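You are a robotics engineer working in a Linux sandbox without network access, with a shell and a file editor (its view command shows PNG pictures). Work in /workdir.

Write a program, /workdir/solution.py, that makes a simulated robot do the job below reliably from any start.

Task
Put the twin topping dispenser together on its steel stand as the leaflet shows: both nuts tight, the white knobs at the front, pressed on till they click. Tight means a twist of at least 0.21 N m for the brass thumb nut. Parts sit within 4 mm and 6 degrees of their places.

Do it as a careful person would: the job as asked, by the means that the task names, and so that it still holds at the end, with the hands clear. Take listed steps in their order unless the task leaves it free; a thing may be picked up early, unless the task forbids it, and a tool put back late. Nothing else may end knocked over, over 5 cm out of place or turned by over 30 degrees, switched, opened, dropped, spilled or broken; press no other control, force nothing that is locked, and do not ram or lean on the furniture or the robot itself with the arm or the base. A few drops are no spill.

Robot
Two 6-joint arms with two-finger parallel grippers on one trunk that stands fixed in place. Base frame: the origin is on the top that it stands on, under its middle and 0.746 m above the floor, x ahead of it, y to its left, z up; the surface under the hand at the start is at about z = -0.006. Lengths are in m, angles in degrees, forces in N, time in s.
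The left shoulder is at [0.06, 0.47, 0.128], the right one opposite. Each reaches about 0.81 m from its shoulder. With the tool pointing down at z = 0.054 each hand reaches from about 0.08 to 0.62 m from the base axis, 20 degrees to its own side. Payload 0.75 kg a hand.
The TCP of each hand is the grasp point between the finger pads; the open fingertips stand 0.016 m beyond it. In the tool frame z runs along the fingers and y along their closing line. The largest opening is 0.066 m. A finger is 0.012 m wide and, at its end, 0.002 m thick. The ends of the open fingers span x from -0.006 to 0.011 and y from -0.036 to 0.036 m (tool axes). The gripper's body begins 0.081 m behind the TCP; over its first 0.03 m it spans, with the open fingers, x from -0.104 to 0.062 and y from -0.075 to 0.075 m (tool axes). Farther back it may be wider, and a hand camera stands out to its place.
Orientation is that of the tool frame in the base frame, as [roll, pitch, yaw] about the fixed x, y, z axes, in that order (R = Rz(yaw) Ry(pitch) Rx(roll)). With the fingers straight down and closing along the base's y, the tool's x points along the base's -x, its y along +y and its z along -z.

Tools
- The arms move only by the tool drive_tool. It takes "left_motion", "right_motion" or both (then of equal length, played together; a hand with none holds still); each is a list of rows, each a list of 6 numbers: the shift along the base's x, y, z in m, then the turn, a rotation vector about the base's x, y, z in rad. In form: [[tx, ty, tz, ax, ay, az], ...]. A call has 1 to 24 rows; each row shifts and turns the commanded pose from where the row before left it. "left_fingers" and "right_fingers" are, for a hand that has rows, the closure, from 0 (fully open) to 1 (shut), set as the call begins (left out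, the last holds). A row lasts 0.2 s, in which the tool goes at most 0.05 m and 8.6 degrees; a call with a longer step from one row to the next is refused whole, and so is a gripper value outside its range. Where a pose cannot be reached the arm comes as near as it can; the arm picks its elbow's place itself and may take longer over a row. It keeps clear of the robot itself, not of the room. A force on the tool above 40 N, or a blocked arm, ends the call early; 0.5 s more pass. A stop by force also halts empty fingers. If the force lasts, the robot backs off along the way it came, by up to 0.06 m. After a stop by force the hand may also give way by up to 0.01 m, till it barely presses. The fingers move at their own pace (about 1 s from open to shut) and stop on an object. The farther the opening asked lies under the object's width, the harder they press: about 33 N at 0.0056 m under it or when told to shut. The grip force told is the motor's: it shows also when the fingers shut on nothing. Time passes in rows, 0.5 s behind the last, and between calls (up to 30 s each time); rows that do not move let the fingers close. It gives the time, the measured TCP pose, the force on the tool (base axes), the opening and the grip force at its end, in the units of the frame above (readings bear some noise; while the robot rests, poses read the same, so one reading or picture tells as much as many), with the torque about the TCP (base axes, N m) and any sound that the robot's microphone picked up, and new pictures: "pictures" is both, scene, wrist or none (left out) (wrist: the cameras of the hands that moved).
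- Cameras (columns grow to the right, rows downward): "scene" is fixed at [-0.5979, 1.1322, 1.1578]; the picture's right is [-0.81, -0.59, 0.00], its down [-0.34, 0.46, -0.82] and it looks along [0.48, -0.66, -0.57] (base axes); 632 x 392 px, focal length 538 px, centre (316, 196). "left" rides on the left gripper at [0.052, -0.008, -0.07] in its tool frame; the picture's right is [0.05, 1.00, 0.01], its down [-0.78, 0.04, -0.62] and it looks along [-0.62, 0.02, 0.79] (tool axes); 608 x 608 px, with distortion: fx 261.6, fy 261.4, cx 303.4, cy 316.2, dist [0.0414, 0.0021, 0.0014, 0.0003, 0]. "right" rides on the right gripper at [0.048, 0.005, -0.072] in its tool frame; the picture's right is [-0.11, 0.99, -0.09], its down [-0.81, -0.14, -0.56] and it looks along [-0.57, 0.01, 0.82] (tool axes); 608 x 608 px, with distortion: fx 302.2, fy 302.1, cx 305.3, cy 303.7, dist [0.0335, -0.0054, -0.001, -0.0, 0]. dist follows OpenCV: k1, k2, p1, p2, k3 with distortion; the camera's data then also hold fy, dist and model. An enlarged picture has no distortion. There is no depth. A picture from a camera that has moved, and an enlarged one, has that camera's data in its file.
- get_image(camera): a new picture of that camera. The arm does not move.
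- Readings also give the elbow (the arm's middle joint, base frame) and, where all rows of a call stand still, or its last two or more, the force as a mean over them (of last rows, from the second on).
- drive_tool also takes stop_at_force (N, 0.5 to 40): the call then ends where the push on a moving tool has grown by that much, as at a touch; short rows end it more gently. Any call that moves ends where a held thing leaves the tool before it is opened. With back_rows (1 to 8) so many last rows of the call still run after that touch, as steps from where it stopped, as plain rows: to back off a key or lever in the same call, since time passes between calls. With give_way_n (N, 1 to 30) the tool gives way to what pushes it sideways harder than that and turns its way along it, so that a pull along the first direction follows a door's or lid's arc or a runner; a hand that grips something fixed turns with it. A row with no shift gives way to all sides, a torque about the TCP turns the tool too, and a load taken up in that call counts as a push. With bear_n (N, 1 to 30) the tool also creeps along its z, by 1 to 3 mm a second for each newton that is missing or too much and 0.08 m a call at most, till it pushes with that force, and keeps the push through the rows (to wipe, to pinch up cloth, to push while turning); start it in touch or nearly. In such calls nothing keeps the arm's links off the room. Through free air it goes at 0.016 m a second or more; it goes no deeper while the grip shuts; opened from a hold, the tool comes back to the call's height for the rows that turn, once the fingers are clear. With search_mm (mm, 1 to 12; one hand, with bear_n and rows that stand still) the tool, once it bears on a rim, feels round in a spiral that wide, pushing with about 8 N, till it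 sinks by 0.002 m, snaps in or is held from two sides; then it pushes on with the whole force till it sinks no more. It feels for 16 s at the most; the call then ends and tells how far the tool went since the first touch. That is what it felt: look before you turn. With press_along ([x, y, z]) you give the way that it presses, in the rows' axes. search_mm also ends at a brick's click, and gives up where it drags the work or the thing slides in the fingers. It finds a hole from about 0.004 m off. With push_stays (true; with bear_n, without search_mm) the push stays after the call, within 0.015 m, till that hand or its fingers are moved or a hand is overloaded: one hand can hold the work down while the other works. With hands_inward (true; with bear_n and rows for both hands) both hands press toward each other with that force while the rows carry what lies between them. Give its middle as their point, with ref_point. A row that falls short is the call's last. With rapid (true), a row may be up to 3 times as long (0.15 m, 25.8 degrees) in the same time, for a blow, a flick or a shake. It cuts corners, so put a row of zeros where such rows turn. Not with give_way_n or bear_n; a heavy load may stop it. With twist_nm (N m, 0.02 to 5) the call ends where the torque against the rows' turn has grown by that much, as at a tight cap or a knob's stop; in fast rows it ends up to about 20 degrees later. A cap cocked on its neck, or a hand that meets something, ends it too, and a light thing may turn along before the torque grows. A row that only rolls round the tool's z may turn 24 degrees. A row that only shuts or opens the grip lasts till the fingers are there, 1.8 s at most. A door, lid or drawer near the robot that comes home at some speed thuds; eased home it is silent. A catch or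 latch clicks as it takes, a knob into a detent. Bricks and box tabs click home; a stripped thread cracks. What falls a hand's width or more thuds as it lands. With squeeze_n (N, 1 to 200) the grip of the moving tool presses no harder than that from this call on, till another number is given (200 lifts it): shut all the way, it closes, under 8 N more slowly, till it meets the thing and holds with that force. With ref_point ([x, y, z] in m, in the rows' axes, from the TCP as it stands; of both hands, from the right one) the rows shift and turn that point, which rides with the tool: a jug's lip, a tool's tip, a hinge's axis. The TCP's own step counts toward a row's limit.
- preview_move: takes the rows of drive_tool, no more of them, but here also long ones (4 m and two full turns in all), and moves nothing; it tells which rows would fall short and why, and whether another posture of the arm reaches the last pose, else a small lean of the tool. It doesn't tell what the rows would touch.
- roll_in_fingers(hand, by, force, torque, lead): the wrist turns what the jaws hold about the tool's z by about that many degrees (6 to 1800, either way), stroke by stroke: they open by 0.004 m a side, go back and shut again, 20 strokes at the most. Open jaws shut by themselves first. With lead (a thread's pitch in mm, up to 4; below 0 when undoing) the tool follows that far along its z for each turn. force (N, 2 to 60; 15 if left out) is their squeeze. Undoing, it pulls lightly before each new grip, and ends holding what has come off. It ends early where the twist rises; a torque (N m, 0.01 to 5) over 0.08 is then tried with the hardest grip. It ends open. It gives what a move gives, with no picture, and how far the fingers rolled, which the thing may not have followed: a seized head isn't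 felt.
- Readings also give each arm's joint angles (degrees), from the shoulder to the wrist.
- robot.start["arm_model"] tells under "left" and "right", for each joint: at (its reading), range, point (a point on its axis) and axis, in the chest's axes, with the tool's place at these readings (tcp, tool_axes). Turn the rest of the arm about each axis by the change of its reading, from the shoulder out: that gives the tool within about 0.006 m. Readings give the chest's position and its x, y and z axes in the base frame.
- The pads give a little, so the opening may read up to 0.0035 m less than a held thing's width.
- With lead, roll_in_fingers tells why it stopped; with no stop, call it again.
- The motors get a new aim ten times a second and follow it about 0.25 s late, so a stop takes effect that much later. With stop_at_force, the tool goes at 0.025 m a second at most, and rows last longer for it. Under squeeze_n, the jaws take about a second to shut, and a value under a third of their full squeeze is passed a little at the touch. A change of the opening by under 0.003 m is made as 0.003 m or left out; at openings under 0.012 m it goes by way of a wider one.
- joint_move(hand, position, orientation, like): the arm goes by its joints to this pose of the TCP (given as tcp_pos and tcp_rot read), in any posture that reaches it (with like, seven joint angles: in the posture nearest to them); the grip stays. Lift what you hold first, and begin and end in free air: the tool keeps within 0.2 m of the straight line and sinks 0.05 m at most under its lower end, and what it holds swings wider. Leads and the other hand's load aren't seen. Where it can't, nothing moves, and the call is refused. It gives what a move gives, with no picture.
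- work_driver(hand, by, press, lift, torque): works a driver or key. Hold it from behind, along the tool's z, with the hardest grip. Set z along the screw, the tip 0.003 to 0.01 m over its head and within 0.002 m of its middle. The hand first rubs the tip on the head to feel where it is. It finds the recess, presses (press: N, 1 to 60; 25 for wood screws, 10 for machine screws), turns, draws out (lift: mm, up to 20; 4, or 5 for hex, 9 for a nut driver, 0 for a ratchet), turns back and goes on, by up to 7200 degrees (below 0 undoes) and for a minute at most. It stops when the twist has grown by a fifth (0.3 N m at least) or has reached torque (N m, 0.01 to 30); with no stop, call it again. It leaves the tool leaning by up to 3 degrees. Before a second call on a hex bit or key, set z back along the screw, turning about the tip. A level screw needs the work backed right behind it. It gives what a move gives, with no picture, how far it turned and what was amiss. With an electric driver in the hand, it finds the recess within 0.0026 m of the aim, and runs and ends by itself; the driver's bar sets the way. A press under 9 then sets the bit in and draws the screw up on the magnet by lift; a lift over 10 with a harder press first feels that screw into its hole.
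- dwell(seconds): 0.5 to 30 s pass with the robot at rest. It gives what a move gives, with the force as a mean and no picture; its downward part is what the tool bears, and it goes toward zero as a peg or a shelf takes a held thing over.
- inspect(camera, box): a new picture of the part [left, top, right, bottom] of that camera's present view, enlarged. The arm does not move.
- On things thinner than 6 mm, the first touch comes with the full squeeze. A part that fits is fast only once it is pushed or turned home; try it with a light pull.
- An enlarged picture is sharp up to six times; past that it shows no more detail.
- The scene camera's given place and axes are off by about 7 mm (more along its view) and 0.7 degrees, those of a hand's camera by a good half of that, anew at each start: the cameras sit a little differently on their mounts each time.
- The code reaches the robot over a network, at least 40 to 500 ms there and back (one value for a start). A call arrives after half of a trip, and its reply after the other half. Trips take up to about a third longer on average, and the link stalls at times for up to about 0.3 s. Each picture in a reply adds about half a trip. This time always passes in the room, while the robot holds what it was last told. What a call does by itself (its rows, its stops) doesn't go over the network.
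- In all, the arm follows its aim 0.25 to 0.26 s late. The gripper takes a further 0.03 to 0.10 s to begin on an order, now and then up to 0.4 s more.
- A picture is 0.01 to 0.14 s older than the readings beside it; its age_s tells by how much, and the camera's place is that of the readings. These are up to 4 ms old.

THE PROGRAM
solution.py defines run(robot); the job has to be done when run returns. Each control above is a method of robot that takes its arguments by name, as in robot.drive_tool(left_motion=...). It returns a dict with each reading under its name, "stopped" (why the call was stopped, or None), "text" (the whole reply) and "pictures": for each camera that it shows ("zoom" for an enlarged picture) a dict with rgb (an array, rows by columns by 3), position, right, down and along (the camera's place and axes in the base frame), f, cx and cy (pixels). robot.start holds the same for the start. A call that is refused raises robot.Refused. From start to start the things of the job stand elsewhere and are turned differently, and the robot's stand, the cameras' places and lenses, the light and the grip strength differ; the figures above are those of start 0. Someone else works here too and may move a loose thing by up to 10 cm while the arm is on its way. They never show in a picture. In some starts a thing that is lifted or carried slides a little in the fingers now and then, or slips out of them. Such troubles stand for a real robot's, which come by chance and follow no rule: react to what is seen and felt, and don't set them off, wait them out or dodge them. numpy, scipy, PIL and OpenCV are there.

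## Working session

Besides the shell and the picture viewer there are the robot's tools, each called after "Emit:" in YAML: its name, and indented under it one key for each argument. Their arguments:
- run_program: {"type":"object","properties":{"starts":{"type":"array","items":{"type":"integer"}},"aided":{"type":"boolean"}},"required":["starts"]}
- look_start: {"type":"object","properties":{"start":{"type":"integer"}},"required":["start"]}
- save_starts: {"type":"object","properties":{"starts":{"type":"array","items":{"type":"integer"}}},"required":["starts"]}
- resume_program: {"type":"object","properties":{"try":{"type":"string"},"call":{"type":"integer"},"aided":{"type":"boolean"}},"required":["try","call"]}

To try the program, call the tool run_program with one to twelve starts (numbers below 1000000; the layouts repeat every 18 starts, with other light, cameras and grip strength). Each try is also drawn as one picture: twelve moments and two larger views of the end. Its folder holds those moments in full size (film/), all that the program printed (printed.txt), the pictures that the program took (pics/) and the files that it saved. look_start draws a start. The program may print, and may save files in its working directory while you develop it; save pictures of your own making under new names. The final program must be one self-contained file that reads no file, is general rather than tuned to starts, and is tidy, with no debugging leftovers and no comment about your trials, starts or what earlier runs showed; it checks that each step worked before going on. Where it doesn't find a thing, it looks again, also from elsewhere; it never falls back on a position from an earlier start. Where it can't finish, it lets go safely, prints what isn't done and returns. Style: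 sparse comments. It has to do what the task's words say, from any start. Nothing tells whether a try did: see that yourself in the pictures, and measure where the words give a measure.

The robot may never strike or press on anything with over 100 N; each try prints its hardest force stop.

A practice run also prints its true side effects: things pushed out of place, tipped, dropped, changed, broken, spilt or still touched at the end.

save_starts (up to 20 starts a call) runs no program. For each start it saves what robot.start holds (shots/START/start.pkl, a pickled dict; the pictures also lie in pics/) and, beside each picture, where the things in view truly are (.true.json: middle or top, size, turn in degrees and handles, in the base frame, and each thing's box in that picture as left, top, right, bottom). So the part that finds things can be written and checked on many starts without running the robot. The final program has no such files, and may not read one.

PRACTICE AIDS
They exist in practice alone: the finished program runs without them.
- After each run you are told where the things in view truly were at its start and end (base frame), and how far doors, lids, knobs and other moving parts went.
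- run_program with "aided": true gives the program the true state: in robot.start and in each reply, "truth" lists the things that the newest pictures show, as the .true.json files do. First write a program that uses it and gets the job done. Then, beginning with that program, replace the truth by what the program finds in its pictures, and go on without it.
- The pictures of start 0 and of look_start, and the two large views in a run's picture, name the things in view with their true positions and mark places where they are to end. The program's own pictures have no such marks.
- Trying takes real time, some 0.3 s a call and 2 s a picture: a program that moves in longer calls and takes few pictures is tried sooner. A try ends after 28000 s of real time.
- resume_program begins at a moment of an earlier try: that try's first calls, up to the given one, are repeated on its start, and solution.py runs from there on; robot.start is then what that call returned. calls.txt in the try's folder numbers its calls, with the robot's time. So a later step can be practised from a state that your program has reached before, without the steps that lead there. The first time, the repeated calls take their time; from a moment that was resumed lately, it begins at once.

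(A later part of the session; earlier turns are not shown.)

```bash
cd /workdir && cat src/45_find.py && cat /tmp/a.py /tmp/b.py
```

```text
# ---------------------------------------------------------------- finding things on the table

COUNTS = {"stand": 1, "bridge": 1, "dish": 1, "wheel": 2, "nut": 2, "knob": 2, "lid": 2, "chute": 2, "hopper": 2}
# brightness, redness and blueness against the table's, each with its spread
COLOURS = {"table": ((0, 0, 0), (0.25, 0.04, 0.035)),
           "stand": ((0.45, 0.1, 0.08), (0.35, 0.09, 0.09)),
           "leaflet": ((0.3, 0.09, 0.05), (0.3, 0.09, 0.09)),
           "knob": ((0.55, 0.11, 0.08), (0.25, 0.09, 0.09)),
           "bridge": ((-0.4, -0.04, 0.4), (0.45, 0.15, 0.12)),
           "dish": ((-0.75, 0.09, 0.12), (0.45, 0.09, 0.09)),
           "lid": ((-0.6, 0.09, 0.12), (0.45, 0.09, 0.09)),
           "chute": ((-0.65, 0.05, 0.13), (0.45, 0.09, 0.09)),
           "hopper": ((-0.25, 0.05, 0.12), (0.3, 0.07, 0.07)),
           "wheel": ((-0.45, 1.05, 0.1), (0.5, 0.25, 0.22)),
           "nut": ((-0.3, 0.28, -0.8), (0.4, 0.22, 0.22))}
SURE = 0.36
SCALES = np.arange(0.89, 1.135, 0.01).round(2)
HEIGHTS = {"bridge": 11.3, "wheel": 20, "knob": 22}


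def top_colours(views, table):
    """The table and what lies on it, seen from above in the terms of COLOURS; not a number where no view shows it."""
    grid, layers = level_grid(table + 18 * MM), []
    for view in views:
        pixels = view.project(grid)
        seen = view.shows(pixels, 2) & (sample(view.fingers, pixels) == 0) & (view.eye[2] - table > 0.5 * norm(grid - view.eye))
        layer = np.log(sample(view.rgb, pixels).astype(np.float32) + 8)
        if seen.any():
            green = layer[seen] @ [-1, 2, -1]
            layer -= np.median(layer[seen][green >= np.quantile(green, 0.3)], 0)
        layers.append(np.where(seen[..., None], layer, np.nan))
    layers = np.sort(layers, 0)
    median = np.take_along_axis(layers, (np.isfinite(layers).sum(0, keepdims=True) - 1) // 2, 0)[0]
    colours = median @ np.array([[1 / 3, 1, 0], [1 / 3, -1, -1], [1 / 3, 0, 1]])
    colours[..., 0] = np.maximum(colours[..., 0], -0.9)
    return colours


def table_area(colours):
    bare = cv2.morphologyEx(np.uint8(norm(colours / COLOURS["table"][1]) < 2), cv2.MORPH_OPEN, np.ones((5, 5)))
    patches = cv2.findContours(bare, cv2.RETR_EXTERNAL, cv2.CHAIN_APPROX_SIMPLE)[0]
    inner = [p for p in patches if cv2.contourArea(p) > 300 and np.abs(TOP_Y[0] + CELL * p[..., 0]).min() < 0.45]
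    top = cv2.fillConvexPoly(np.zeros_like(bare), cv2.convexHull(np.concatenate(inner)), 1) if inner else bare
    return cv2.dilate(top, np.ones((15, 15)))


def likeness(colours, kind):
    own, table = (np.exp(-0.5 * norm((colours - COLOURS[k][0]) / COLOURS[k][1]) ** 2) for k in (kind, "table"))
    return np.nan_to_num(own / (own + table + 0.1)).astype(np.float32)


def stamp(image, corners, origin, value):
    """Fills the ground under these corners in a map of the table."""
    cells = np.round((corners[:, :2] - origin) / CELL).astype(np.int32)
    return cv2.fillConvexPoly(image, cv2.convexHull(cells[:, ::-1].copy()), value)


def spots(like, shape, count):
    """The places and headings where a map of likeness best has this shape."""
    corners = shape.corners[shape.corners[:, 2] < 0.045]
    half = int(norm(corners[:, :2]).max() / CELL) + 6
    best, headings = np.full(like.shape, -1.0), np.zeros(like.shape)
    for angle in np.arange(-90, 90, 3 if shape.radius > 0.07 else 15) * DEG:
        inside = stamp(np.zeros((2 * half + 1,) * 2, np.float32), apply(turn(z=angle), corners), -half * CELL, 1)
        around = cv2.dilate(inside, np.ones((9, 9))) - inside
        score = cv2.filter2D(like, -1, inside / inside.sum() - 0.6 * around / around.sum(), borderType=cv2.BORDER_CONSTANT)
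        best, headings = np.maximum(best, score), np.where(score > best, angle, headings)
    grid = level_grid(0)
    for _ in range(count):
        peak = np.unravel_index(best.argmax(), best.shape)
        if best[peak] < 0.12:
            return
        yield grid[peak][:2], headings[peak]
        best[norm(grid - grid[peak]) < 0.035] = -1


def edge_field(view):
    """The picture's edges as their doubled directions, spread over a few pixels."""
    if view.field is None:
        dx, dy = (cv2.Sobel(view.tones, cv2.CV_32F, *order, scale=0.25) for order in ((1, 0), (0, 1)))
        doubled = np.stack([(dx * dx - dy * dy).sum(2), 2 * (dx * dy).sum(2)], -1)
        slope = np.sqrt(norm(doubled))
        strength = np.maximum(slope - view.grain, 0)
        clearness = strength / (cv2.dilate(strength, np.ones((5, 5))) + 2 * view.grain + 4)
        view.field = blur(unit(doubled) * clearness[..., None], 1.0)
    return view.field


def slide(body, views, reach):
    """Shifts a body over the table to where its outline best meets the edges, and tells how well."""
    steps = np.arange(-reach, reach + MM, 2 * MM)
    shifts = np.stack(np.meshgrid(steps, steps), -1).reshape(-1, 2).astype(np.float32)
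    total, count = np.zeros(len(shifts)), 10
    for view in views:
        outline = Outline(view, body, gap=6)
        if outline:
            points = outline.points()[:, None]
            motion = (view.project(points + np.eye(3)[:2] * MM) - view.project(points)).astype(np.float32) / MM
            x, y = outline.across.T
            field = sample(edge_field(view), outline.pixels[:, None].astype(np.float32) + shifts @ motion)
            total += np.einsum("psk,kp->s", field, np.float32([x * x - y * y, 2 * x * y]))
            count += len(outline)
    body.pose = shift(*shifts[total.argmax()]) @ body.pose
    return total.max() / count


def headings_to_try(kind, shape, guess):
    if kind in ("stand", "bridge", "dish", "leaflet"):
        return guess + np.arange(-5, 6) * DEG
    whole = {"nut": DEG, "wheel": 2 * np.pi}.get(kind, np.pi)
    return np.arange(0, whole, 5 * MM / norm(shape.high[:2]))


def best_fitting(trials, views, others, reach, rough_views=4):
    """The one of these roughly placed bodies that the views bear out best."""
    trials = sorted(trials, key=lambda body: -slide(body, views[:rough_views], reach))[:4]
    for body in trials if views else []:
        fit({body: LYING}, views, others, 2 * MM, 0.5 * MM)
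        body.agreement = agreement(body, views, others)
    return max(trials, key=lambda body: body.agreement)


def find(kind, count, scale, table, colours, views, others, fixtures):
    """Up to so many bodies of a kind that are not among the others."""
    shape, like = shape_of(kind, scale), likeness(colours, kind) * table_area(colours)
    for taken, pose in fixtures + [(b.shape, b.placed) for b in others]:
        corners = apply(pose, taken.corners)
        if corners[:, 2].min() < table + 0.045:
            stamp(like, corners[corners[:, 2] < table + 0.045], (TOP_X[0], TOP_Y[0]), 0)
    found = []
    for place, guess in spots(like, shape, 14):
        level = shift(*place, table + HEIGHTS.get(kind, 0) * MM * scale)
        if len(found) < count and all(apart(level, b.pose)[0] > 0.75 * shape.radius for b in found):
            trials = [Body(kind, shape, level @ turn(z=angle)) for angle in headings_to_try(kind, shape, guess)]
            near = best_views(trials[0], views, others + found, 7)
            body = best_fitting(trials, near, others + found, np.clip(shape.radius / 3, 0.014, 0.04))
            if body.agreement > SURE and all(apart(body.pose, b.pose)[0] > 0.025 for b in others + found):
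                found.append(body)
    return found


def bored_end(knob, view):
    """Toward which end of its x a knob is open, told by whether the end in view has a dark middle."""
    end = np.sign(apply(inv(knob.pose), view.eye)[0])
    rings = apply(ALONG_X, np.array([circle(radius, 13 * end) for radius in (3, 11.5)]) * knob.shape.high[0] / 13)
    middle, rim = np.median(sample(view.rgb, view.project(apply(knob.pose, rings))).mean(2), 1)
    log("bore", middle / rim, end)
    return end if middle < 0.88 * rim else -end


def rough_poses(kind, table, colours, views):
    """About where a large thing of unknown scale stands, and the views that show it best."""
    shape = shape_of(kind, 1.0)
    for place, guess in spots(likeness(colours, kind), shape, 1):
        level = shift(*place, table + HEIGHTS.get(kind, 0) * MM)
        trials = [Body(kind, shape, level @ turn(z=angle)) for angle in headings_to_try(kind, shape, guess)]
        near = best_views(trials[0], views, [], 7)
        yield max(trials, key=lambda body: slide(body, near[:4], 0.036)).pose, near


def rough_scale(table, colours, views):
    """The scale that the dispenser's parts share."""
    scores = np.zeros(len(SCALES))
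    for kind in ("stand", "bridge"):
        for pose, near in rough_poses(kind, table, colours, views):
            scores += [slide(Body(kind, shape_of(kind, scale), pose), near[:4], 0.036) for scale in SCALES]
    return SCALES[scores.argmax()]


def find_leaflet(table, colours, views):
    for pose, near in rough_poses("leaflet", table, colours, views):
        trials = [Body("leaflet", shape_of("leaflet", scale), pose @ shift(0.094 * (scale - 1), aside))
                  for scale in SCALES for aside in (-0.07, -0.025, 0.025, 0.07)]
        yield best_fitting(trials, near, [], 0.024, len(near))


def growth(bodies, views, others):
    """By what factor the pictures show these bodies larger than their shapes."""
    moment, weight = 0.0, 1e-9
    for body, view in itertools.product(bodies, views):
        outline = Outline(view, body, others)
        if outline:
            miss, trust = outline.search(5).misses(2)
            effect = np.sum(outline.gradients() * (outline.points() - body.pose[:3, 3]), 1)
            moment, weight = moment + trust @ (effect * miss), weight + trust @ effect ** 2
    return 1 + moment / weight
import sys; sys.path.insert(0,'/workdir/dev')
from offline import *
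for d in sys.argv[1:]:
    rig,V=load(d); V=V[:22]; C=top_colours(V,rig.table); t=time.time()
    print(d,[(b.pose[:2,3].round(3).tolist(),round(heading(b.pose)/DEG-90),round(b.shape.high[1]*2,3),round(b.agreement,2)) for b in find_leaflet(rig.table,C,V)],round(time.time()-t))
import sys; sys.path.insert(0,'/workdir/dev')
from offline import *
ims=[]
for i in (1,3,5):
    rig,V=load(f'031_start{i}'); C=top_colours(V,rig.table); b=next(find_leaflet(rig.table,C,V)); print(b.pose[:3,3],b.agreement,b.shape.high[1],next(rough_poses('leaflet',rig.table,C,V))[0][:3,3],next(spots(likeness(C,'leaflet'),shape_of('leaflet',1.),1)))
    m=cv2.resize(np.vstack([mosaic(V,rig.table+.018),np.uint8(255*likeness(C,'leaflet')[::-1,::-1,None].repeat(3,2))]),(224,300))
    ims.append(np.hstack([m]+[draw(v,[b],(),300,crop=False) for v in best_views(b,V,[],3)]))
cv2.imwrite('/tmp/m.png',np.vstack(ims))
```

```bash
cd /workdir && cat src/10_geom.py src/20_views.py
```

```text
"""Assembles the twin topping dispenser: dish, bridge, nuts, chutes, wheels, hoppers, knobs, lids."""
import collections
import copy
import functools
import itertools

import cv2
import numpy as np
from scipy.sparse import csr_matrix
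from scipy.sparse.csgraph import dijkstra
from scipy.spatial import ConvexHull
from scipy.spatial.transform import Rotation

MM = 1e-3
DEG = np.pi / 180


class Failed(Exception):
    """A step did not work."""


class Lost(Failed):
    """A body is not where it was thought to be."""

    def __init__(self, body, how):
        super().__init__(f"a {body.kind} {how}")
        self.body = body


# ---------------------------------------------------------------- poses

def shift(x=0.0, y=0.0, z=0.0):
    T = np.eye(4)
    T[:3, 3] = x, y, z
    return T


def turn(x=0.0, y=0.0, z=0.0):
    T = np.eye(4)
    T[:3, :3] = cv2.Rodrigues(np.array([x, y, z], float))[0]
    return T


def inv(T):
    out = np.eye(4)
    out[:3, :3] = T[:3, :3].T
    out[:3, 3] = -T[:3, 3] @ T[:3, :3]
    return out


def apply(T, points):
    return np.asarray(points) @ T[:3, :3].T + T[:3, 3]


def between(A, B):
    """Shift and rotation vector that lead from pose A to pose B."""
    return np.r_[B[:3, 3] - A[:3, 3], Rotation.from_matrix(B[:3, :3] @ A[:3, :3].T).as_rotvec()]


def stepped(T, step):
    out = turn(*step[3:6]) @ T
    out[:3, 3] = T[:3, 3] + step[:3]
    return out


def apart(A, B):
    step = between(A, B)
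    return norm(step[:3]), norm(step[3:])


def heading(T):
    return np.arctan2(T[1, 0], T[0, 0])


def direction(bearing, rise):
    return np.array([np.cos(bearing) * np.cos(rise), np.sin(bearing) * np.cos(rise), np.sin(rise)])


def norm(v):
    return np.sqrt(np.sum(np.square(v), axis=-1))


def unit(v):
    return v / np.maximum(norm(v), 1e-12)[..., None]


UP = np.array([0.0, 0.0, 1.0])
DOWN = turn(y=np.pi)


# ---------------------------------------------------------------- arm model

UPPER_ARM = np.array([0.0595, 0.0, 0.3])
FOREARM = 0.3
WRIST_TO_TCP = 0.1997
JOINT_LOW = np.array([-168, -98, 20, -168, 12, -168]) * DEG
JOINT_HIGH = np.array([168, 67, 170, 168, 122, 168]) * DEG
JOINT_MARGIN = np.array([6, 6, 16, 6, 7, 6]) * DEG
# spread of the joint offsets, of the camera's pose on its bracket and of the pose of the arm's foot
ERROR_SPREAD = np.r_[np.array([0.7, 0.7, 0.7, 2, 2, 4]) * DEG, np.repeat([4 * MM, 0.3 * DEG, 2 * MM, 0.2 * DEG], 3)]


def read_pose(reply, side):
    T = shift(*reply[side + "_tcp_pos"])
    T[:3, :3] = Rotation.from_euler("xyz", reply[side + "_tcp_rot"], degrees=True).as_matrix()
    return T


def camera_pose(picture):
    T = shift(*picture["position"])
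    u, _, v = np.linalg.svd(np.array([picture["right"], picture["down"], picture["along"]]).T)
    T[:3, :3] = u @ v
    return T


class Chain:
    """Kinematics of one arm, with the errors of its joint readings and of its camera's place."""

    def __init__(self, side, start):
        self.side = side
        model = start["arm_model"][side]
        self.shoulder = np.add(model["point"][1], start["chest position"])
        self.out = np.sign(self.shoulder[1])
        mirrored = np.sign(model["axis"][0][2])
        self.signs = np.array([mirrored, 1, 1, mirrored, 1, mirrored])
        self.bracket = inv(read_pose(start, side)) @ camera_pose(start["pictures"][side])
        self.set_errors(np.zeros(18))

    def set_errors(self, errors):
        self.errors, self.offsets = errors, errors[:6]
        self.mount = stepped(self.bracket, errors[6:12])
        self.foot = stepped(shift(*self.shoulder), errors[12:]) @ shift(*-self.shoulder)

    def actual(self, q):
        """Where the tool truly is at these joint readings."""
        return self.foot @ self.forward(q + self.offsets)

    def readings(self, T):
        """The joint readings at which the tool truly has this pose."""
        return self.inverse(inv(self.foot) @ T) - self.offsets

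    def frames(self, q):
        upper = shift(*self.shoulder) @ turn(z=q[0]) @ turn(y=q[1])
        fore = upper @ shift(*UPPER_ARM) @ turn(y=q[2])
        wrist = fore @ shift(z=FOREARM) @ turn(z=q[3])
        return upper, fore, wrist, wrist @ turn(y=q[4]) @ turn(z=q[5]) @ shift(z=WRIST_TO_TCP)

    def forward(self, q):
        return self.frames(q)[3]

    def jacobian(self, q, point):
        upper, fore, wrist, tool = (T[:3] for T in self.frames(q))
        axes = np.array([[0, 0, 1], upper[:, 1], fore[:, 1], fore[:, 2], wrist[:, 1], tool[:, 2]])
        pivots = np.array([upper[:, 3]] * 2 + [fore[:, 3]] + [wrist[:, 3]] * 3)
        return np.r_[np.cross(axes, point - pivots).T, axes.T]

    def inverse(self, T):
        """Joint angles for tool poses; the arm is stretched toward a pose that is too far."""
        w = T[..., :3, 3] - T[..., :3, 2] * WRIST_TO_TCP - self.shoulder
        length, kink = norm(UPPER_ARM), np.arctan2(UPPER_ARM[0], UPPER_ARM[2])
        bend = np.arccos(np.clip((norm(w) ** 2 - length ** 2 - FOREARM ** 2) / (2 * length * FOREARM), -1, 1))
        q0 = np.arctan2(w[..., 1], w[..., 0])
        q1 = (np.arctan2(norm(w[..., :2]), w[..., 2]) - kink
              - np.arctan2(FOREARM * np.sin(bend), length + FOREARM * np.cos(bend)))
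        level = (T[..., 0, :3] + 1j * T[..., 1, :3]) * np.exp(-1j * q0)[..., None]
        pitched = (T[..., 2, :3] + 1j * level.real) * np.exp(-1j * (q1 + bend + kink))[..., None]
        x, y, z = pitched.imag, level.imag, pitched.real
        return np.stack([q0, q1, bend + kink, np.arctan2(y[..., 2], x[..., 2]),
                         np.arccos(np.clip(z[..., 2], -1, 1)), np.arctan2(z[..., 1], -z[..., 0])], -1)

    def strain(self, T):
        """How awkward tool poses are for the arm; infinite where they are out of reach."""
        q = self.readings(T)
        leeway = np.minimum(q - JOINT_LOW, JOINT_HIGH - q)
        cost = 3 * np.exp(-leeway / JOINT_MARGIN).sum(-1) + norm(q[..., [3, 5]] / 2.5) ** 2
        return np.where(leeway.min(-1) > 2 * DEG, cost, np.inf)
# ---------------------------------------------------------------- pictures and self-calibration

TOP_X, TOP_Y = (-0.10, 0.76), (-0.64, 0.64)
CELL = 2 * MM


class View:
    """A hand camera's picture, with the state of both arms when it was taken."""

    def __init__(self, picture, arm, arms, reply):
        self.rgb = np.ascontiguousarray(picture["rgb"])
        self.size = np.array(self.rgb.shape[1::-1])
        self.focal = np.array([picture["f"], picture.get("fy", picture["f"])])
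        self.centre = np.array([picture["cx"], picture["cy"]]) - 0.5
        self.dist = np.array(picture.get("dist", np.zeros(5)), float)
        self.arm = arm
        self.joints = {a: a.inverse(read_pose(reply, a.side)) for a in arms}
        self.joints[arm] = arm.inverse(camera_pose(picture) @ inv(arm.bracket))
        self.widths = {a: reply[a.side + "_gripper_width"] for a in arms}
        self.tones = blur(32 * np.sqrt(self.rgb.astype(np.float32) + 20), 0.6)
        self.grain = 1.3 * float(np.median(norm(self.tones[::3, 2::3] - self.tones[::3, :-2:3]))) + 0.5
        self.field = None
        self.place()

    def place(self):
        self.tools = {a: a.actual(q) for a, q in self.joints.items()}
        self.pose = self.tools[self.arm] @ self.arm.mount
        self.fingers = robot_mask(self)
        self.links = [body for a in self.joints
                      for body in robot_bodies(a, self.joints[a], self.widths[a])[3 * (a is self.arm):]]

    def seen_from(self, pose):
        other = copy.copy(self)
        other.pose = pose
        return other

    @property
    def eye(self):
        return self.pose[:3, 3]

    def project(self, points):
        c = (points - self.eye) @ self.pose[:3, :3]
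        depth = np.maximum(c[..., 2], 1e-3)
        x, y = c[..., 0] / depth, c[..., 1] / depth
        k1, k2, p1, p2, _ = self.dist
        r2 = np.minimum(x * x + y * y, 4.5)
        gain = 1 + k1 * r2 + k2 * r2 * r2 + np.clip(2 * (p1 * y + p2 * x), -0.1, 0.1)
        return np.stack([x * gain + p2 * r2, y * gain + p1 * r2], -1) * self.focal + self.centre

    def shows(self, pixels, margin=0):
        return ((pixels >= margin) & (pixels <= self.size - 1 - margin)).all(-1)

    def pixel_size(self, point):
        return max((point - self.eye) @ self.pose[:3, 2], 0.02) / self.focal[0]


def sample(image, pixels):
    pixels = np.clip(pixels, -9999, 9999).astype(np.float32)
    return cv2.remap(image, pixels[..., 0], pixels[..., 1], cv2.INTER_LINEAR, borderMode=cv2.BORDER_REPLICATE)


def blur(image, sigma):
    return cv2.GaussianBlur(image, (0, 0), sigma)


def level_grid(z, cell=CELL, xs=TOP_X, ys=TOP_Y):
    x, y = np.meshgrid(np.arange(*xs, cell), np.arange(*ys, cell), indexing="ij")
    return np.stack([x, y, np.full_like(x, z)], -1)


def top_texture(view, table):
    """The table's faint pattern as seen from above, and where this view shows it."""
    grid = level_grid(table)
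    pixels = view.project(grid)
    height, distance = view.eye[2] - table, norm(grid - view.eye)
    grey = np.log(view.rgb.astype(np.float32).mean(2) + 5)
    flat = sample(blur(grey, max(0.3, 0.45 * CELL * view.focal[0] / height)), pixels)
    pattern = blur(flat, 0.8) - blur(flat, 2.5)
    usable = view.shows(pixels, 2) & (sample(view.fingers, pixels) == 0)
    usable &= (np.abs(pattern) < 0.06) & (height > 0.4 * distance) & (distance < 0.7)
    usable = cv2.erode(usable.astype(np.float32), np.ones((5, 5)))
    return pattern * usable, usable


def vertex_offset(before, peak, after):
    return 0.5 * (before - after) / np.minimum(before - 2 * peak + after, -1e-9)


def texture_matches(views, table, reach):
    """Pairs of rays from two views that meet at the same spot of the table."""
    half, stride = 11, 16
    textures = [top_texture(v, table) for v in views]
    cover = np.array([cv2.blur(usable, (2 * half + 1,) * 2)[::stride, ::stride] for _, usable in textures])
    grid, wide, matches = level_grid(table), half + reach, []
    for a, b in itertools.product(range(3, cover.shape[1] - 3), range(3, cover.shape[2] - 3)):
        row, col = a * stride, b * stride
        for i, j in itertools.combinations(np.flatnonzero(cover[:, a, b] > 0.85), 2):
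            patch = textures[i][0][row - half:row + half + 1, col - half:col + half + 1]
            field = textures[j][0][row - wide:row + wide + 1, col - wide:col + wide + 1]
            fit = cv2.matchTemplate(field, patch, cv2.TM_CCOEFF_NORMED)
            _, best, _, (u, v) = cv2.minMaxLoc(fit)
            if 0.66 < best < 0.9999 and 0 < min(u, v) and max(u, v) < 2 * reach:
                move = [v - reach + vertex_offset(*fit[v - 1:v + 2, u]), u - reach + vertex_offset(*fit[v, u - 1:u + 2]), 0]
                matches.append(np.r_[i, j, apply(inv(views[i].pose), grid[row, col]),
                                     apply(inv(views[j].pose), grid[row, col] + CELL * np.array(move))])
    return np.array(matches).reshape(-1, 8)


def calibration_step(views, arms, table, matches, scatter):
    poses = np.array([v.pose for v in views])
    effect = np.zeros((len(views), 6, 37))
    for i, v in enumerate(views):
        first = 18 * arms.index(v.arm)
        effect[i, :, first:first + 6] = v.arm.jacobian(v.joints[v.arm] + v.arm.offsets, v.eye)
        effect[i, :, first + 6:first + 12] = np.kron(np.eye(2), v.tools[v.arm][:3, :3])
        effect[i, :, first + 12:first + 18] = np.eye(6)
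        effect[i, :3, first + 15:first + 18] = np.cross(np.eye(3), v.eye - v.arm.shoulder).T
    effect[:, 2, 36] = -1
    gap, slope = 0, 0
    for k, sign in enumerate((1, -1)):
        i = matches[:, k].astype(int)
        ray = np.einsum("nab,nb->na", poses[i, :3, :3], matches[:, 2 + 3 * k:5 + 3 * k])
        ray *= ((table - poses[i, 2, 3]) / ray[:, 2])[:, None]
        slide = np.concatenate([np.tile(np.eye(2), (len(i), 1, 1)), -(ray[:, :2] / ray[:, 2:])[..., None]], 2)
        gap = gap + sign * (poses[i, :2, 3] + ray[:, :2])
        slope = slope + sign * np.concatenate([slide, np.cross(ray[:, None], slide)], 2) @ effect[i]
    weight = np.repeat(1 / (1 + (norm(gap) / scatter) ** 2) ** 2, 2) / max(scatter, 2 * MM) ** 2
    slope = slope.reshape(-1, 37)
    stiffness = np.r_[ERROR_SPREAD, ERROR_SPREAD, 0.02] ** -2
    state = np.r_[arms[0].errors, arms[1].errors, table]
    state -= np.linalg.solve(slope.T * weight @ slope + np.diag(stiffness),
                             slope.T @ (weight * gap.ravel()) + stiffness * state)
    arms[0].set_errors(state[:18])
    arms[1].set_errors(state[18:36])
    for v in views:
        v.place()
    return state[36], int((norm(gap) < MM).sum())


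def calibrate(views, arms, table=0.0):
    """Finds the arms' errors and the table's height from the table's pattern; also counts the spots that agree."""
    agreeing = 0
    for reach, scatters in ((30, (60, 30, 15, 8, 4, 2)), (12, (10, 4, 2, 1)), (3, (1, 1))):
        matches = texture_matches(views, table, reach)
        for scatter in scatters if len(matches) else ():
            table, agreeing = calibration_step(views, arms, table, matches, scatter * MM)
    return table, agreeing
```

```bash
cd /workdir && cat src/30_shapes.py src/32_parts.py src/35_robot.py src/40_fit.py
```

```text
# ---------------------------------------------------------------- shapes

class Solid:
    """A convex body between two rings of corners, given in mm."""

    def __init__(self, low, high):
        self.rings = np.array([low, high], float) * MM

    def moved(self, T):
        return Solid(*apply(T, self.rings) / MM)

    def planes(self):
        """Outward planes: the sides, then the two ends."""
        low, high = self.rings
        normals = np.r_[np.cross(np.roll(high, -1, 0) - low, high - np.roll(low, -1, 0)),
                        np.cross(self.rings, np.roll(self.rings, -1, 1)).sum(1)]
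        normals /= norm(normals)[:, None]
        corners = self.rings.reshape(-1, 3)
        normals *= np.sign(np.sum(normals * (np.r_[low, self.rings[:, 0]] - corners.mean(0)), 1))[:, None]
        return np.c_[normals, -(corners @ normals.T).max(0)]

    def edges(self):
        """Start, end and the normals of the two faces of each edge."""
        low, high = self.rings
        normals = self.planes()[:, :3]
        sides = normals[:-2]
        ends = [(ring, np.roll(ring, -1, 0), sides, np.tile(n, (len(ring), 1))) for ring, n in zip(self.rings, normals[-2:])]
        return np.concatenate([np.stack(e, 1) for e in ends + [(low, high, sides, np.roll(sides, 1, 0))]])


def span(extent):
    return extent if np.ndim(extent) else (-extent, extent)


def rectangle(x, y, z):
    (x0, x1), (y0, y1) = span(x), span(y)
    return [(x0, y0, z), (x1, y0, z), (x1, y1, z), (x0, y1, z)]


def rounded(x, y, z, radius):
    return [(sx * (x - radius) + radius * np.cos(a), sy * (y - radius) + radius * np.sin(a), z)
            for k, (sx, sy) in enumerate(((1, 1), (-1, 1), (-1, -1), (1, -1)))
            for a in (k + np.linspace(0, 1, 5)) * np.pi / 2]


def circle(radius, z, y=0.0):
    return [(radius * np.cos(a), y + radius * np.sin(a), z) for a in np.arange(24) * np.pi / 12]


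def box(x, y, z):
    return Solid(*(rectangle(x, y, end) for end in span(z)))


def rod(radius, z, y=0.0):
    return Solid(*(circle(radius, end, y) for end in span(z)))


def hole(radius, z, facing, y=0.0, T=np.eye(4)):
    """The rim of a round hole in a face, as edges."""
    ring = apply(T, np.array(circle(radius, z, y)) * MM)
    normal = np.tile(T[:3, 2] * facing, (len(ring), 1))
    return np.stack([ring, np.roll(ring, -1, 0), normal, normal], 1)


def paired(*solids):
    return list(solids) + [s.moved(turn(z=np.pi)) for s in solids]


class Shape:
    """A union of solids, with points along the edges that a camera can see."""

    def __init__(self, solids, holes=(), scale=1.0, spacing=MM):
        self.solids = [Solid(*s.rings * scale / MM) for s in solids]
        planes = [s.planes() for s in self.solids]
        self.planes = np.concatenate(planes)
        self.starts = np.cumsum([0] + [len(p) for p in planes[:-1]])
        self.corners = np.concatenate([s.rings.reshape(-1, 3) for s in self.solids])
        self.low, self.high = self.corners.min(0), self.corners.max(0)
        self.middle = (self.low + self.high) / 2
        self.radius = norm(self.corners - self.middle).max()
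        self.edges = np.concatenate([s.edges() for s in self.solids] + [h * [[scale], [scale], [1], [1]] for h in holes])
        counts = np.ceil(norm(self.edges[:, 1] - self.edges[:, 0]) / spacing).astype(int)
        which = np.repeat(np.arange(len(counts)), counts)
        share = np.concatenate([(np.arange(n) + 0.5) / n for n in counts])
        a, b, n1, n2 = self.edges[which].transpose(1, 0, 2)
        points = a + (b - a) * share[:, None]
        bend = np.sum(n1 * n2, 1)
        beside = [self.depth(points + 0.12 * MM * d) < 0 for d in (unit(n1 - n2) + n1 / 4, unit(n2 - n1) + n2 / 4, unit(n1 + n2))]
        filled = np.sum(beside, 0)
        real = np.where(bend > 0.9, ~beside[2], (filled == 0) | (filled == 2))
        self.which, self.share = which[real], share[real]
        self.points, self.tangents = points[real], unit(b - a)[real]
        self.normals = np.stack([n1, n2])[:, real]
        self.smooth = ((bend > 0.9) & (bend < 0.9999))[real]
        self.lengths = (norm(b - a) / counts[which])[real]
        pool = np.r_[self.corners[ConvexHull(self.corners).vertices], self.points]
        self.sparse = pool[np.unique(np.round(pool / (self.radius / 14 + MM)), axis=0, return_index=True)[1]]

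    def depth(self, points):
        """Roughly the distance of points from the shape; below zero inside it."""
        heights = points @ self.planes[:, :3].T + self.planes[:, 3]
        return np.maximum.reduceat(heights, self.starts, axis=1).min(1)

    def hides(self, eye, points):
        """For each point and solid, whether the solid lies on the line of sight."""
        far = points @ self.planes[:, :3].T + self.planes[:, 3] + 0.08 * MM
        near = self.planes[:, :3] @ eye + self.planes[:, 3] + 0.08 * MM
        fall = near - far
        crossing = near / np.where(np.abs(fall) < 1e-12, 1e-12, fall)
        enters = np.maximum.reduceat(np.where(fall >= 0, crossing, 0), self.starts, axis=1)
        leaves = np.minimum.reduceat(np.where(fall < 0, crossing, 1), self.starts, axis=1)
        return np.maximum(enters, 0) < np.minimum(leaves, 1)

    def facing(self, eye):
        front = np.sum(self.normals * (eye - self.points), 2) > 0
        return np.flatnonzero(np.where(self.smooth, front[0] != front[1], front.any(0)))
# ---------------------------------------------------------------- the dispenser's parts, in mm
# In a part's frame x runs from front to back, y along the bridge and z up.

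ALONG_X = turn(y=np.pi / 2)
POST_Y, POST_TOP, STUD_TOP, WINDOW_Y = 125, 105, 125, 50


def wall(*rings):
    """A closed wall from the rings along which the corners of its cross section run."""
    rings = np.array(rings, float)
    return [Solid(rings[:, i - 1], rings[:, i]) for i in range(rings.shape[1])]


def bar(length, y, z, radius):
    """A bar along x with rounded edges."""
    ends = (rounded(np.ptp(z) / 2, np.ptp(span(y)) / 2, end, radius) for end in span(length))
    return Solid(*ends).moved(shift(0, np.mean(span(y)) * MM, np.mean(z) * MM) @ ALONG_X)


def stand_solids():
    across = turn(z=np.pi / 2)
    plate = [bar(56.7, 139.6, (0, 12.6), 3.1), bar(136.5, 59.8, (0, 12.6), 3.1).moved(across)]
    ribs = paired(bar(69.6, (29.7, 33.6), (11, 16.8), 0.6).moved(across), bar(23.7, (86.5, 90.3), (11, 16.8), 0.6))
    post = [rod(7, (12, 103.4), POST_Y), Solid(circle(7, 103.4, POST_Y), circle(5.8, POST_TOP, POST_Y))]
    stud = [rod(3.95, (POST_TOP, 124), POST_Y), Solid(circle(3.95, 124, POST_Y), circle(2.9, STUD_TOP, POST_Y))]
    return plate + ribs + paired(*post, *stud), []


def dish_solids():
    def ring(inset, z):
        return rounded(28 - inset, 85 - inset, z, 8.5 - inset)

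    foot = [ring(3.2 - 3 * np.sin(angle), 3 - 3 * np.cos(angle)) for angle in np.linspace(0, np.pi / 2, 5)]
    return [Solid(ring(2.3, 0.5), ring(2.3, 3))] + wall(*foot, ring(0.2, 19.8), ring(2.7, 19.8), ring(3.4, 0)), []


def bridge_solids():
    z = (0.15, 7.85)
    holes = [hole(4.6, end, facing, y) for y in (-POST_Y, POST_Y) for end, facing in zip(z, (-1, 1))]
    return [box(15.6, 31.4, z)] + paired(box((15.6, 27.9), 139.7, z), box(15.6, (68.6, 139.7), z)), holes


def nut_solids():
    solids = [rod(14.8, (4, 15.2)), Solid(circle(14.8, 15.2), circle(14, 16)), rod(9, (0, 4))]
    return solids, [hole(4.3, 16, 1), hole(4.3, 0, -1)]


def notched_tube(z, beside_notch):
    return paired(box(23, (25, 28), z), box((20, 23), (6.8, 25), z), box((20, 23), (-25, -6.8), z),
                  box((20, 23), 6.8, beside_notch))


def chute_solids():
    floor = paired(box(20, (15, 25), (24, 27)), box((12, 20), 15, (24, 27)))
    spout = paired(box(15, (15, 18), (0, 24)), box((12, 15), 15, (0, 24)))
    return notched_tube((24, 54), (24, 46.5)) + floor + spout, []


def wheel_solids():
    paddles = [box(1, 22.5, 18).moved(turn(z=k * np.pi / 3)) for k in range(3)]
    shaft = [rod(6, (-44.5, 26)), Solid(circle(4.6, -46), circle(6, -44.5)), rod(9.9, 18)]
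    return [s.moved(ALONG_X) for s in shaft + paddles], []


def hopper_solids():
    tabs = paired(box(20, (28.5, 31.5), (0, 18)), box((23.5, 26.5), (11, 25), (0, 18)),
                  box((23.5, 26.5), (-25, -11), (0, 18)))
    funnel = wall(rectangle(23, 28, 36), rectangle(48, 28, 66), rectangle(45, 25, 66), rectangle(20, 25, 36))
    top = paired(box(48, (25, 28), (66, 125)), box((45, 48), 25, (66, 125)))
    return notched_tube((10, 36), (15.5, 36)) + tabs + funnel + top, []


def knob_solids():
    solids = [rod(17.2, (-11, 13)), Solid(circle(15.2, -13), circle(17.2, -11))]
    return [s.moved(ALONG_X) for s in solids], [hole(7.75, 13, 1, T=ALONG_X)]


def lid_solids():
    return [box(43.7, 23.7, (0, 8)), box(49, 29, (8, 12)), box(18.5, 6, (12, 28))], []


def leaflet_solids():
    return [Solid(rectangle((-94, -91), 205, 0), rectangle((55, 58), 205, 259)), box((-91, 94), 205, (-2, -1))], []


SOLIDS = {"stand": stand_solids, "dish": dish_solids, "bridge": bridge_solids, "nut": nut_solids,
          "chute": chute_solids, "wheel": wheel_solids, "hopper": hopper_solids, "knob": knob_solids,
          "lid": lid_solids, "leaflet": leaflet_solids}
ROUND_ABOUT = {"nut": (0, 0, 1), "knob": (1, 0, 0)}


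@functools.lru_cache(maxsize=64)
def shape_of(kind, scale):
    return Shape(*SOLIDS[kind](), scale)
FINGER = Shape([Solid(rectangle((-3, 6.3), (0, 2), 16), rectangle((-18, 26), (1, 19), -39)),
                Solid(rectangle((-18, 28), (1, 21), -39), rectangle((-21, 31), (1.5, 24), -48)),
                box((-21, 30), (1.5, 25), (-82, -48))])
PALM = Shape([box((-24, 28), 76, (-114, -80)), box((25, 66), 18, (-102, -76)), box(24, 28, (-215, -114)),
              box((-106, -20), 36, (-148, -100))])
LINK = Shape([box(28, 32, (-30, 325))])
FOOT = Shape([box((-200, 105), 108, (-10, 20)), rod(75, (20, 170))])
# where the robot will not take a hand
KEEP_OUT = Shape([rod(118, (-10, 94)), rod(62, (94, 140))])
POLE = Shape([rod(54, (-10, 40)), Solid(circle(48, 40), circle(38, 92)),
              Solid(rectangle((-25, 22), 22, 92), rectangle((-330, -130), 30, 800))])


def robot_bodies(arm, joints, width):
    """Shapes and poses of the fingers, the palm, the forearm and the upper arm."""
    upper, fore, _, tool = (arm.foot @ T for T in arm.frames(joints + arm.offsets))
    return hand_bodies(tool, width) + [(LINK, fore), (LINK, upper)]


def hand_bodies(tool, width):
    return [(FINGER, tool @ shift(y=width / 2)), (FINGER, tool @ np.diag([1, -1, 1, 1]) @ shift(y=width / 2)), (PALM, tool)]


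def robot_mask(view):
    """Where the camera's own fingers fill its picture."""
    mask = np.zeros(view.rgb.shape[:2], np.uint8)
    for shape, pose in hand_bodies(view.tools[view.arm], view.widths[view.arm])[:2]:
        points = apply(pose, shape.points)
        pixels = view.project(points[(points - view.eye) @ view.pose[:3, 2] > 0.01])
        cv2.fillConvexPoly(mask, cv2.convexHull(pixels.astype(np.int32)), 1)
    grow = 2 * int(0.014 * view.focal[0]) + 1
    return cv2.dilate(mask, np.ones((grow, grow), np.uint8))
# ---------------------------------------------------------------- fitting shapes to edges

class Body:
    """A shape with a pose: in the base frame or, while an arm or another body holds it, in that one's frame."""

    def __init__(self, kind, shape, pose):
        self.kind, self.shape, self.pose = kind, shape, pose
        self.holder, self.agreement = None, 0.0

    @property
    def placed(self):
        return self.holder.placed @ self.pose if self.holder else self.pose

    def frame(self, view):
        return self.holder.pose_in(view) if self.holder else np.eye(4)

    def pose_in(self, view):
        return self.frame(view) @ self.pose

    def hand_to(self, holder):
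        self.pose, self.holder = inv(holder.placed) @ self.placed if holder else self.placed, holder

    def stack(self):
        """This body and those that it rests on."""
        return [self] + (self.holder.stack() if isinstance(self.holder, Body) else [])


def hidden(eye, points, blockers):
    """Which points lie behind one of the (shape, pose) pairs."""
    out = np.zeros(len(points), bool)
    rays = points - eye
    for shape, pose in blockers:
        middle = apply(pose, shape.middle) - eye
        nearest = np.clip(rays @ middle / np.sum(rays * rays, 1), 0, 1)[:, None] * rays
        near = np.flatnonzero(~out & (norm(nearest - middle) < shape.radius))
        if len(near):
            back = inv(pose)
            out[near] = shape.hides(apply(back, eye), apply(back, points[near])).any(1)
    return out


class Outline:
    """The edge points of a body that a view shows, and the picture's edges beside each."""

    def __init__(self, view, body, others=(), gap=3.5):
        self.view, self.body = view, body
        shape, pose = body.shape, body.pose_in(view)
        eye = apply(inv(pose), view.eye)
        index = shape.facing(eye)
        points = apply(pose, shape.points[index])
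        pixels = view.project(points)
        along = view.project(apply(pose, shape.points[index] + shape.tangents[index] * 1e-4)) - pixels
        run = np.cumsum(norm(along) * shape.lengths[index] / 1e-4) // gap
        keep = np.flatnonzero((np.diff(run, prepend=-1) > 0) & view.shows(pixels, 5))
        if len(keep):
            keep = keep[sample(view.fingers, pixels[None, keep])[0] == 0]
            keep = keep[~shape.hides(eye, shape.points[index[keep]]).any(1)]
            blockers = [(b.shape, b.pose_in(view)) for b in others if b is not body] + view.links
            keep = keep[~hidden(view.eye, points[keep], blockers)]
        self.index, self.pixels, self.along = index[keep], pixels[keep], unit(along[keep])
        self.across = self.along[:, ::-1] * [1, -1]
        self.pixel_size = view.pixel_size(apply(pose, shape.middle))

    def __len__(self):
        return len(self.index)

    def search(self, reach):
        """Finds the edges within so many pixels: their offsets across the outline, and their clearness from 0 to 1."""
        steps = np.arange(-reach - 2, reach + 3)
        spots = (self.pixels[:, None, None] + self.along[:, None, None] * np.arange(-2.4, 3, 1.6)[:, None, None]
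                 + self.across[:, None, None] * steps[:, None])
        strips = sample(self.view.tones, spots.reshape(len(self), -1, 2)).reshape(len(self), 4, -1, 3).mean(1)
        slope = norm(strips[:, 2:] - strips[:, :-2])
        before, here, after = slope[:, :-2], slope[:, 1:-1], slope[:, 2:]
        strongest = cv2.dilate(slope, np.ones((1, 7)))[:, 1:-1]
        peak = (here > before) & (here >= after) & (here > 0.3 * strongest)
        strength = np.maximum(here - self.view.grain, 0) * peak
        self.clearness = strength / (strength + 2 * self.view.grain + 4)
        self.offsets = steps[2:-2] + np.clip(vertex_offset(before, here, after), -0.5, 0.5)
        return self

    def points(self):
        return apply(self.body.pose_in(self.view), self.body.shape.points[self.index])

    def misses(self, tolerance):
        """Each point's distance to its likeliest edge, in pixels, and that edge's weight."""
        moved = np.sum((self.view.project(self.points()) - self.pixels) * self.across, 1)
        gaps = self.offsets - moved[:, None]
        likely = self.clearness * np.exp(-0.5 * (gaps / tolerance) ** 2)
        best = np.arange(len(self)), likely.argmax(1)
        return gaps[best], likely[best]

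    def gradients(self):
        points = self.points()
        moved = self.view.project(points[:, None] + np.eye(3) * 1e-5) - self.view.project(points)[:, None]
        return np.sum(moved * self.across[:, None], 2) / 1e-5


VIEW_SPREAD = np.repeat([0.7 * MM, 0.12 * DEG], 3)
LYING = np.array([20 * MM, 20 * MM, 0.7 * MM, 0.05 * DEG, 0.05 * DEG, 20 * DEG])


def fit(spreads, views, others=(), start=3 * MM, end=0.3 * MM, steady=True):
    """Moves bodies till their outlines lie on the pictures' edges.

    Each body is tied to its present pose by its spread, given in the base frame. Unless the views are steady they are
    corrected as well, which makes the bodies' poses exact relative to each other.
    """
    bodies = list(spreads)
    stations = {}
    for view in views:
        stations.setdefault(view.joints[view.arm].round(3).tobytes(), []).append(view)
    stiffness = np.concatenate(list(spreads.values()) + [VIEW_SPREAD * (1e-3 if steady else 1)] * len(stations)) ** -2
    state = np.zeros(len(stiffness))
    for tolerance in np.geomspace(start, end, int(np.log2(start / end) * 1.3) + 2):
        outlines = []
        for (j, station), body in itertools.product(enumerate(stations.values(), len(bodies)), bodies):
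            stack = [b for b in body.stack() if b in spreads]
            columns = np.concatenate([6 * i + np.arange(6) for i in [j, *map(bodies.index, stack)]])
            for outline in filter(None, (Outline(view, body, others) for view in station)):
                width = np.clip(tolerance / outline.pixel_size, 0.8, 16)
                outlines.append((outline.search(int(3 * width) + 2), width, stack, columns))
        for _ in range(4):
            normal, pull = np.diag(stiffness), -stiffness * state
            for outline, width, stack, columns in outlines:
                view, points, slope = outline.view, outline.points(), outline.gradients()
                miss, weight = outline.misses(width)
                pivots = [view.eye] + [b.pose_in(view)[:3, 3] for b in stack]
                effect = np.hstack([np.c_[slope, np.cross(points - pivot, slope)] for pivot in pivots])
                effect[:, :6] *= -1
                weighted = effect.T * weight / (1.5 * width) ** 2
                normal[np.ix_(columns, columns)] += weighted @ effect
                pull[columns] += weighted @ miss
            steps = np.linalg.solve(normal, pull)
            state += steps
            steps = steps.reshape(-1, 6)
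            for body, step in zip(bodies, steps):
                pose = body.pose_in(views[-1])
                axis = pose[:3, :3] @ ROUND_ABOUT.get(body.kind, (0, 0, 0))
                step[3:] -= axis * (axis @ step[3:])
                body.pose = inv(body.frame(views[-1])) @ stepped(pose, step)
            for station, step in zip(stations.values(), steps[len(bodies):]):
                for view in station:
                    view.pose = stepped(view.pose, step)


def agreement(body, views, others=(), tolerance=0.6 * MM):
    """How much of a body's outline lies on edges of the pictures, from 0 to 1."""
    weights = [np.zeros(15)]
    for outline in filter(None, (Outline(view, body, others) for view in views)):
        width = np.clip(tolerance / outline.pixel_size, 0.9, 4)
        weights.append(outline.search(int(3 * width)).misses(width)[1])
    return np.concatenate(weights).mean()


def best_views(body, views, others, count):
    shown = np.array([len(Outline(view, body, others)) for view in views])
    return [views[i] for i in np.argsort(-shown)[:count] if shown[i] > 0.25 * shown.max()]
```

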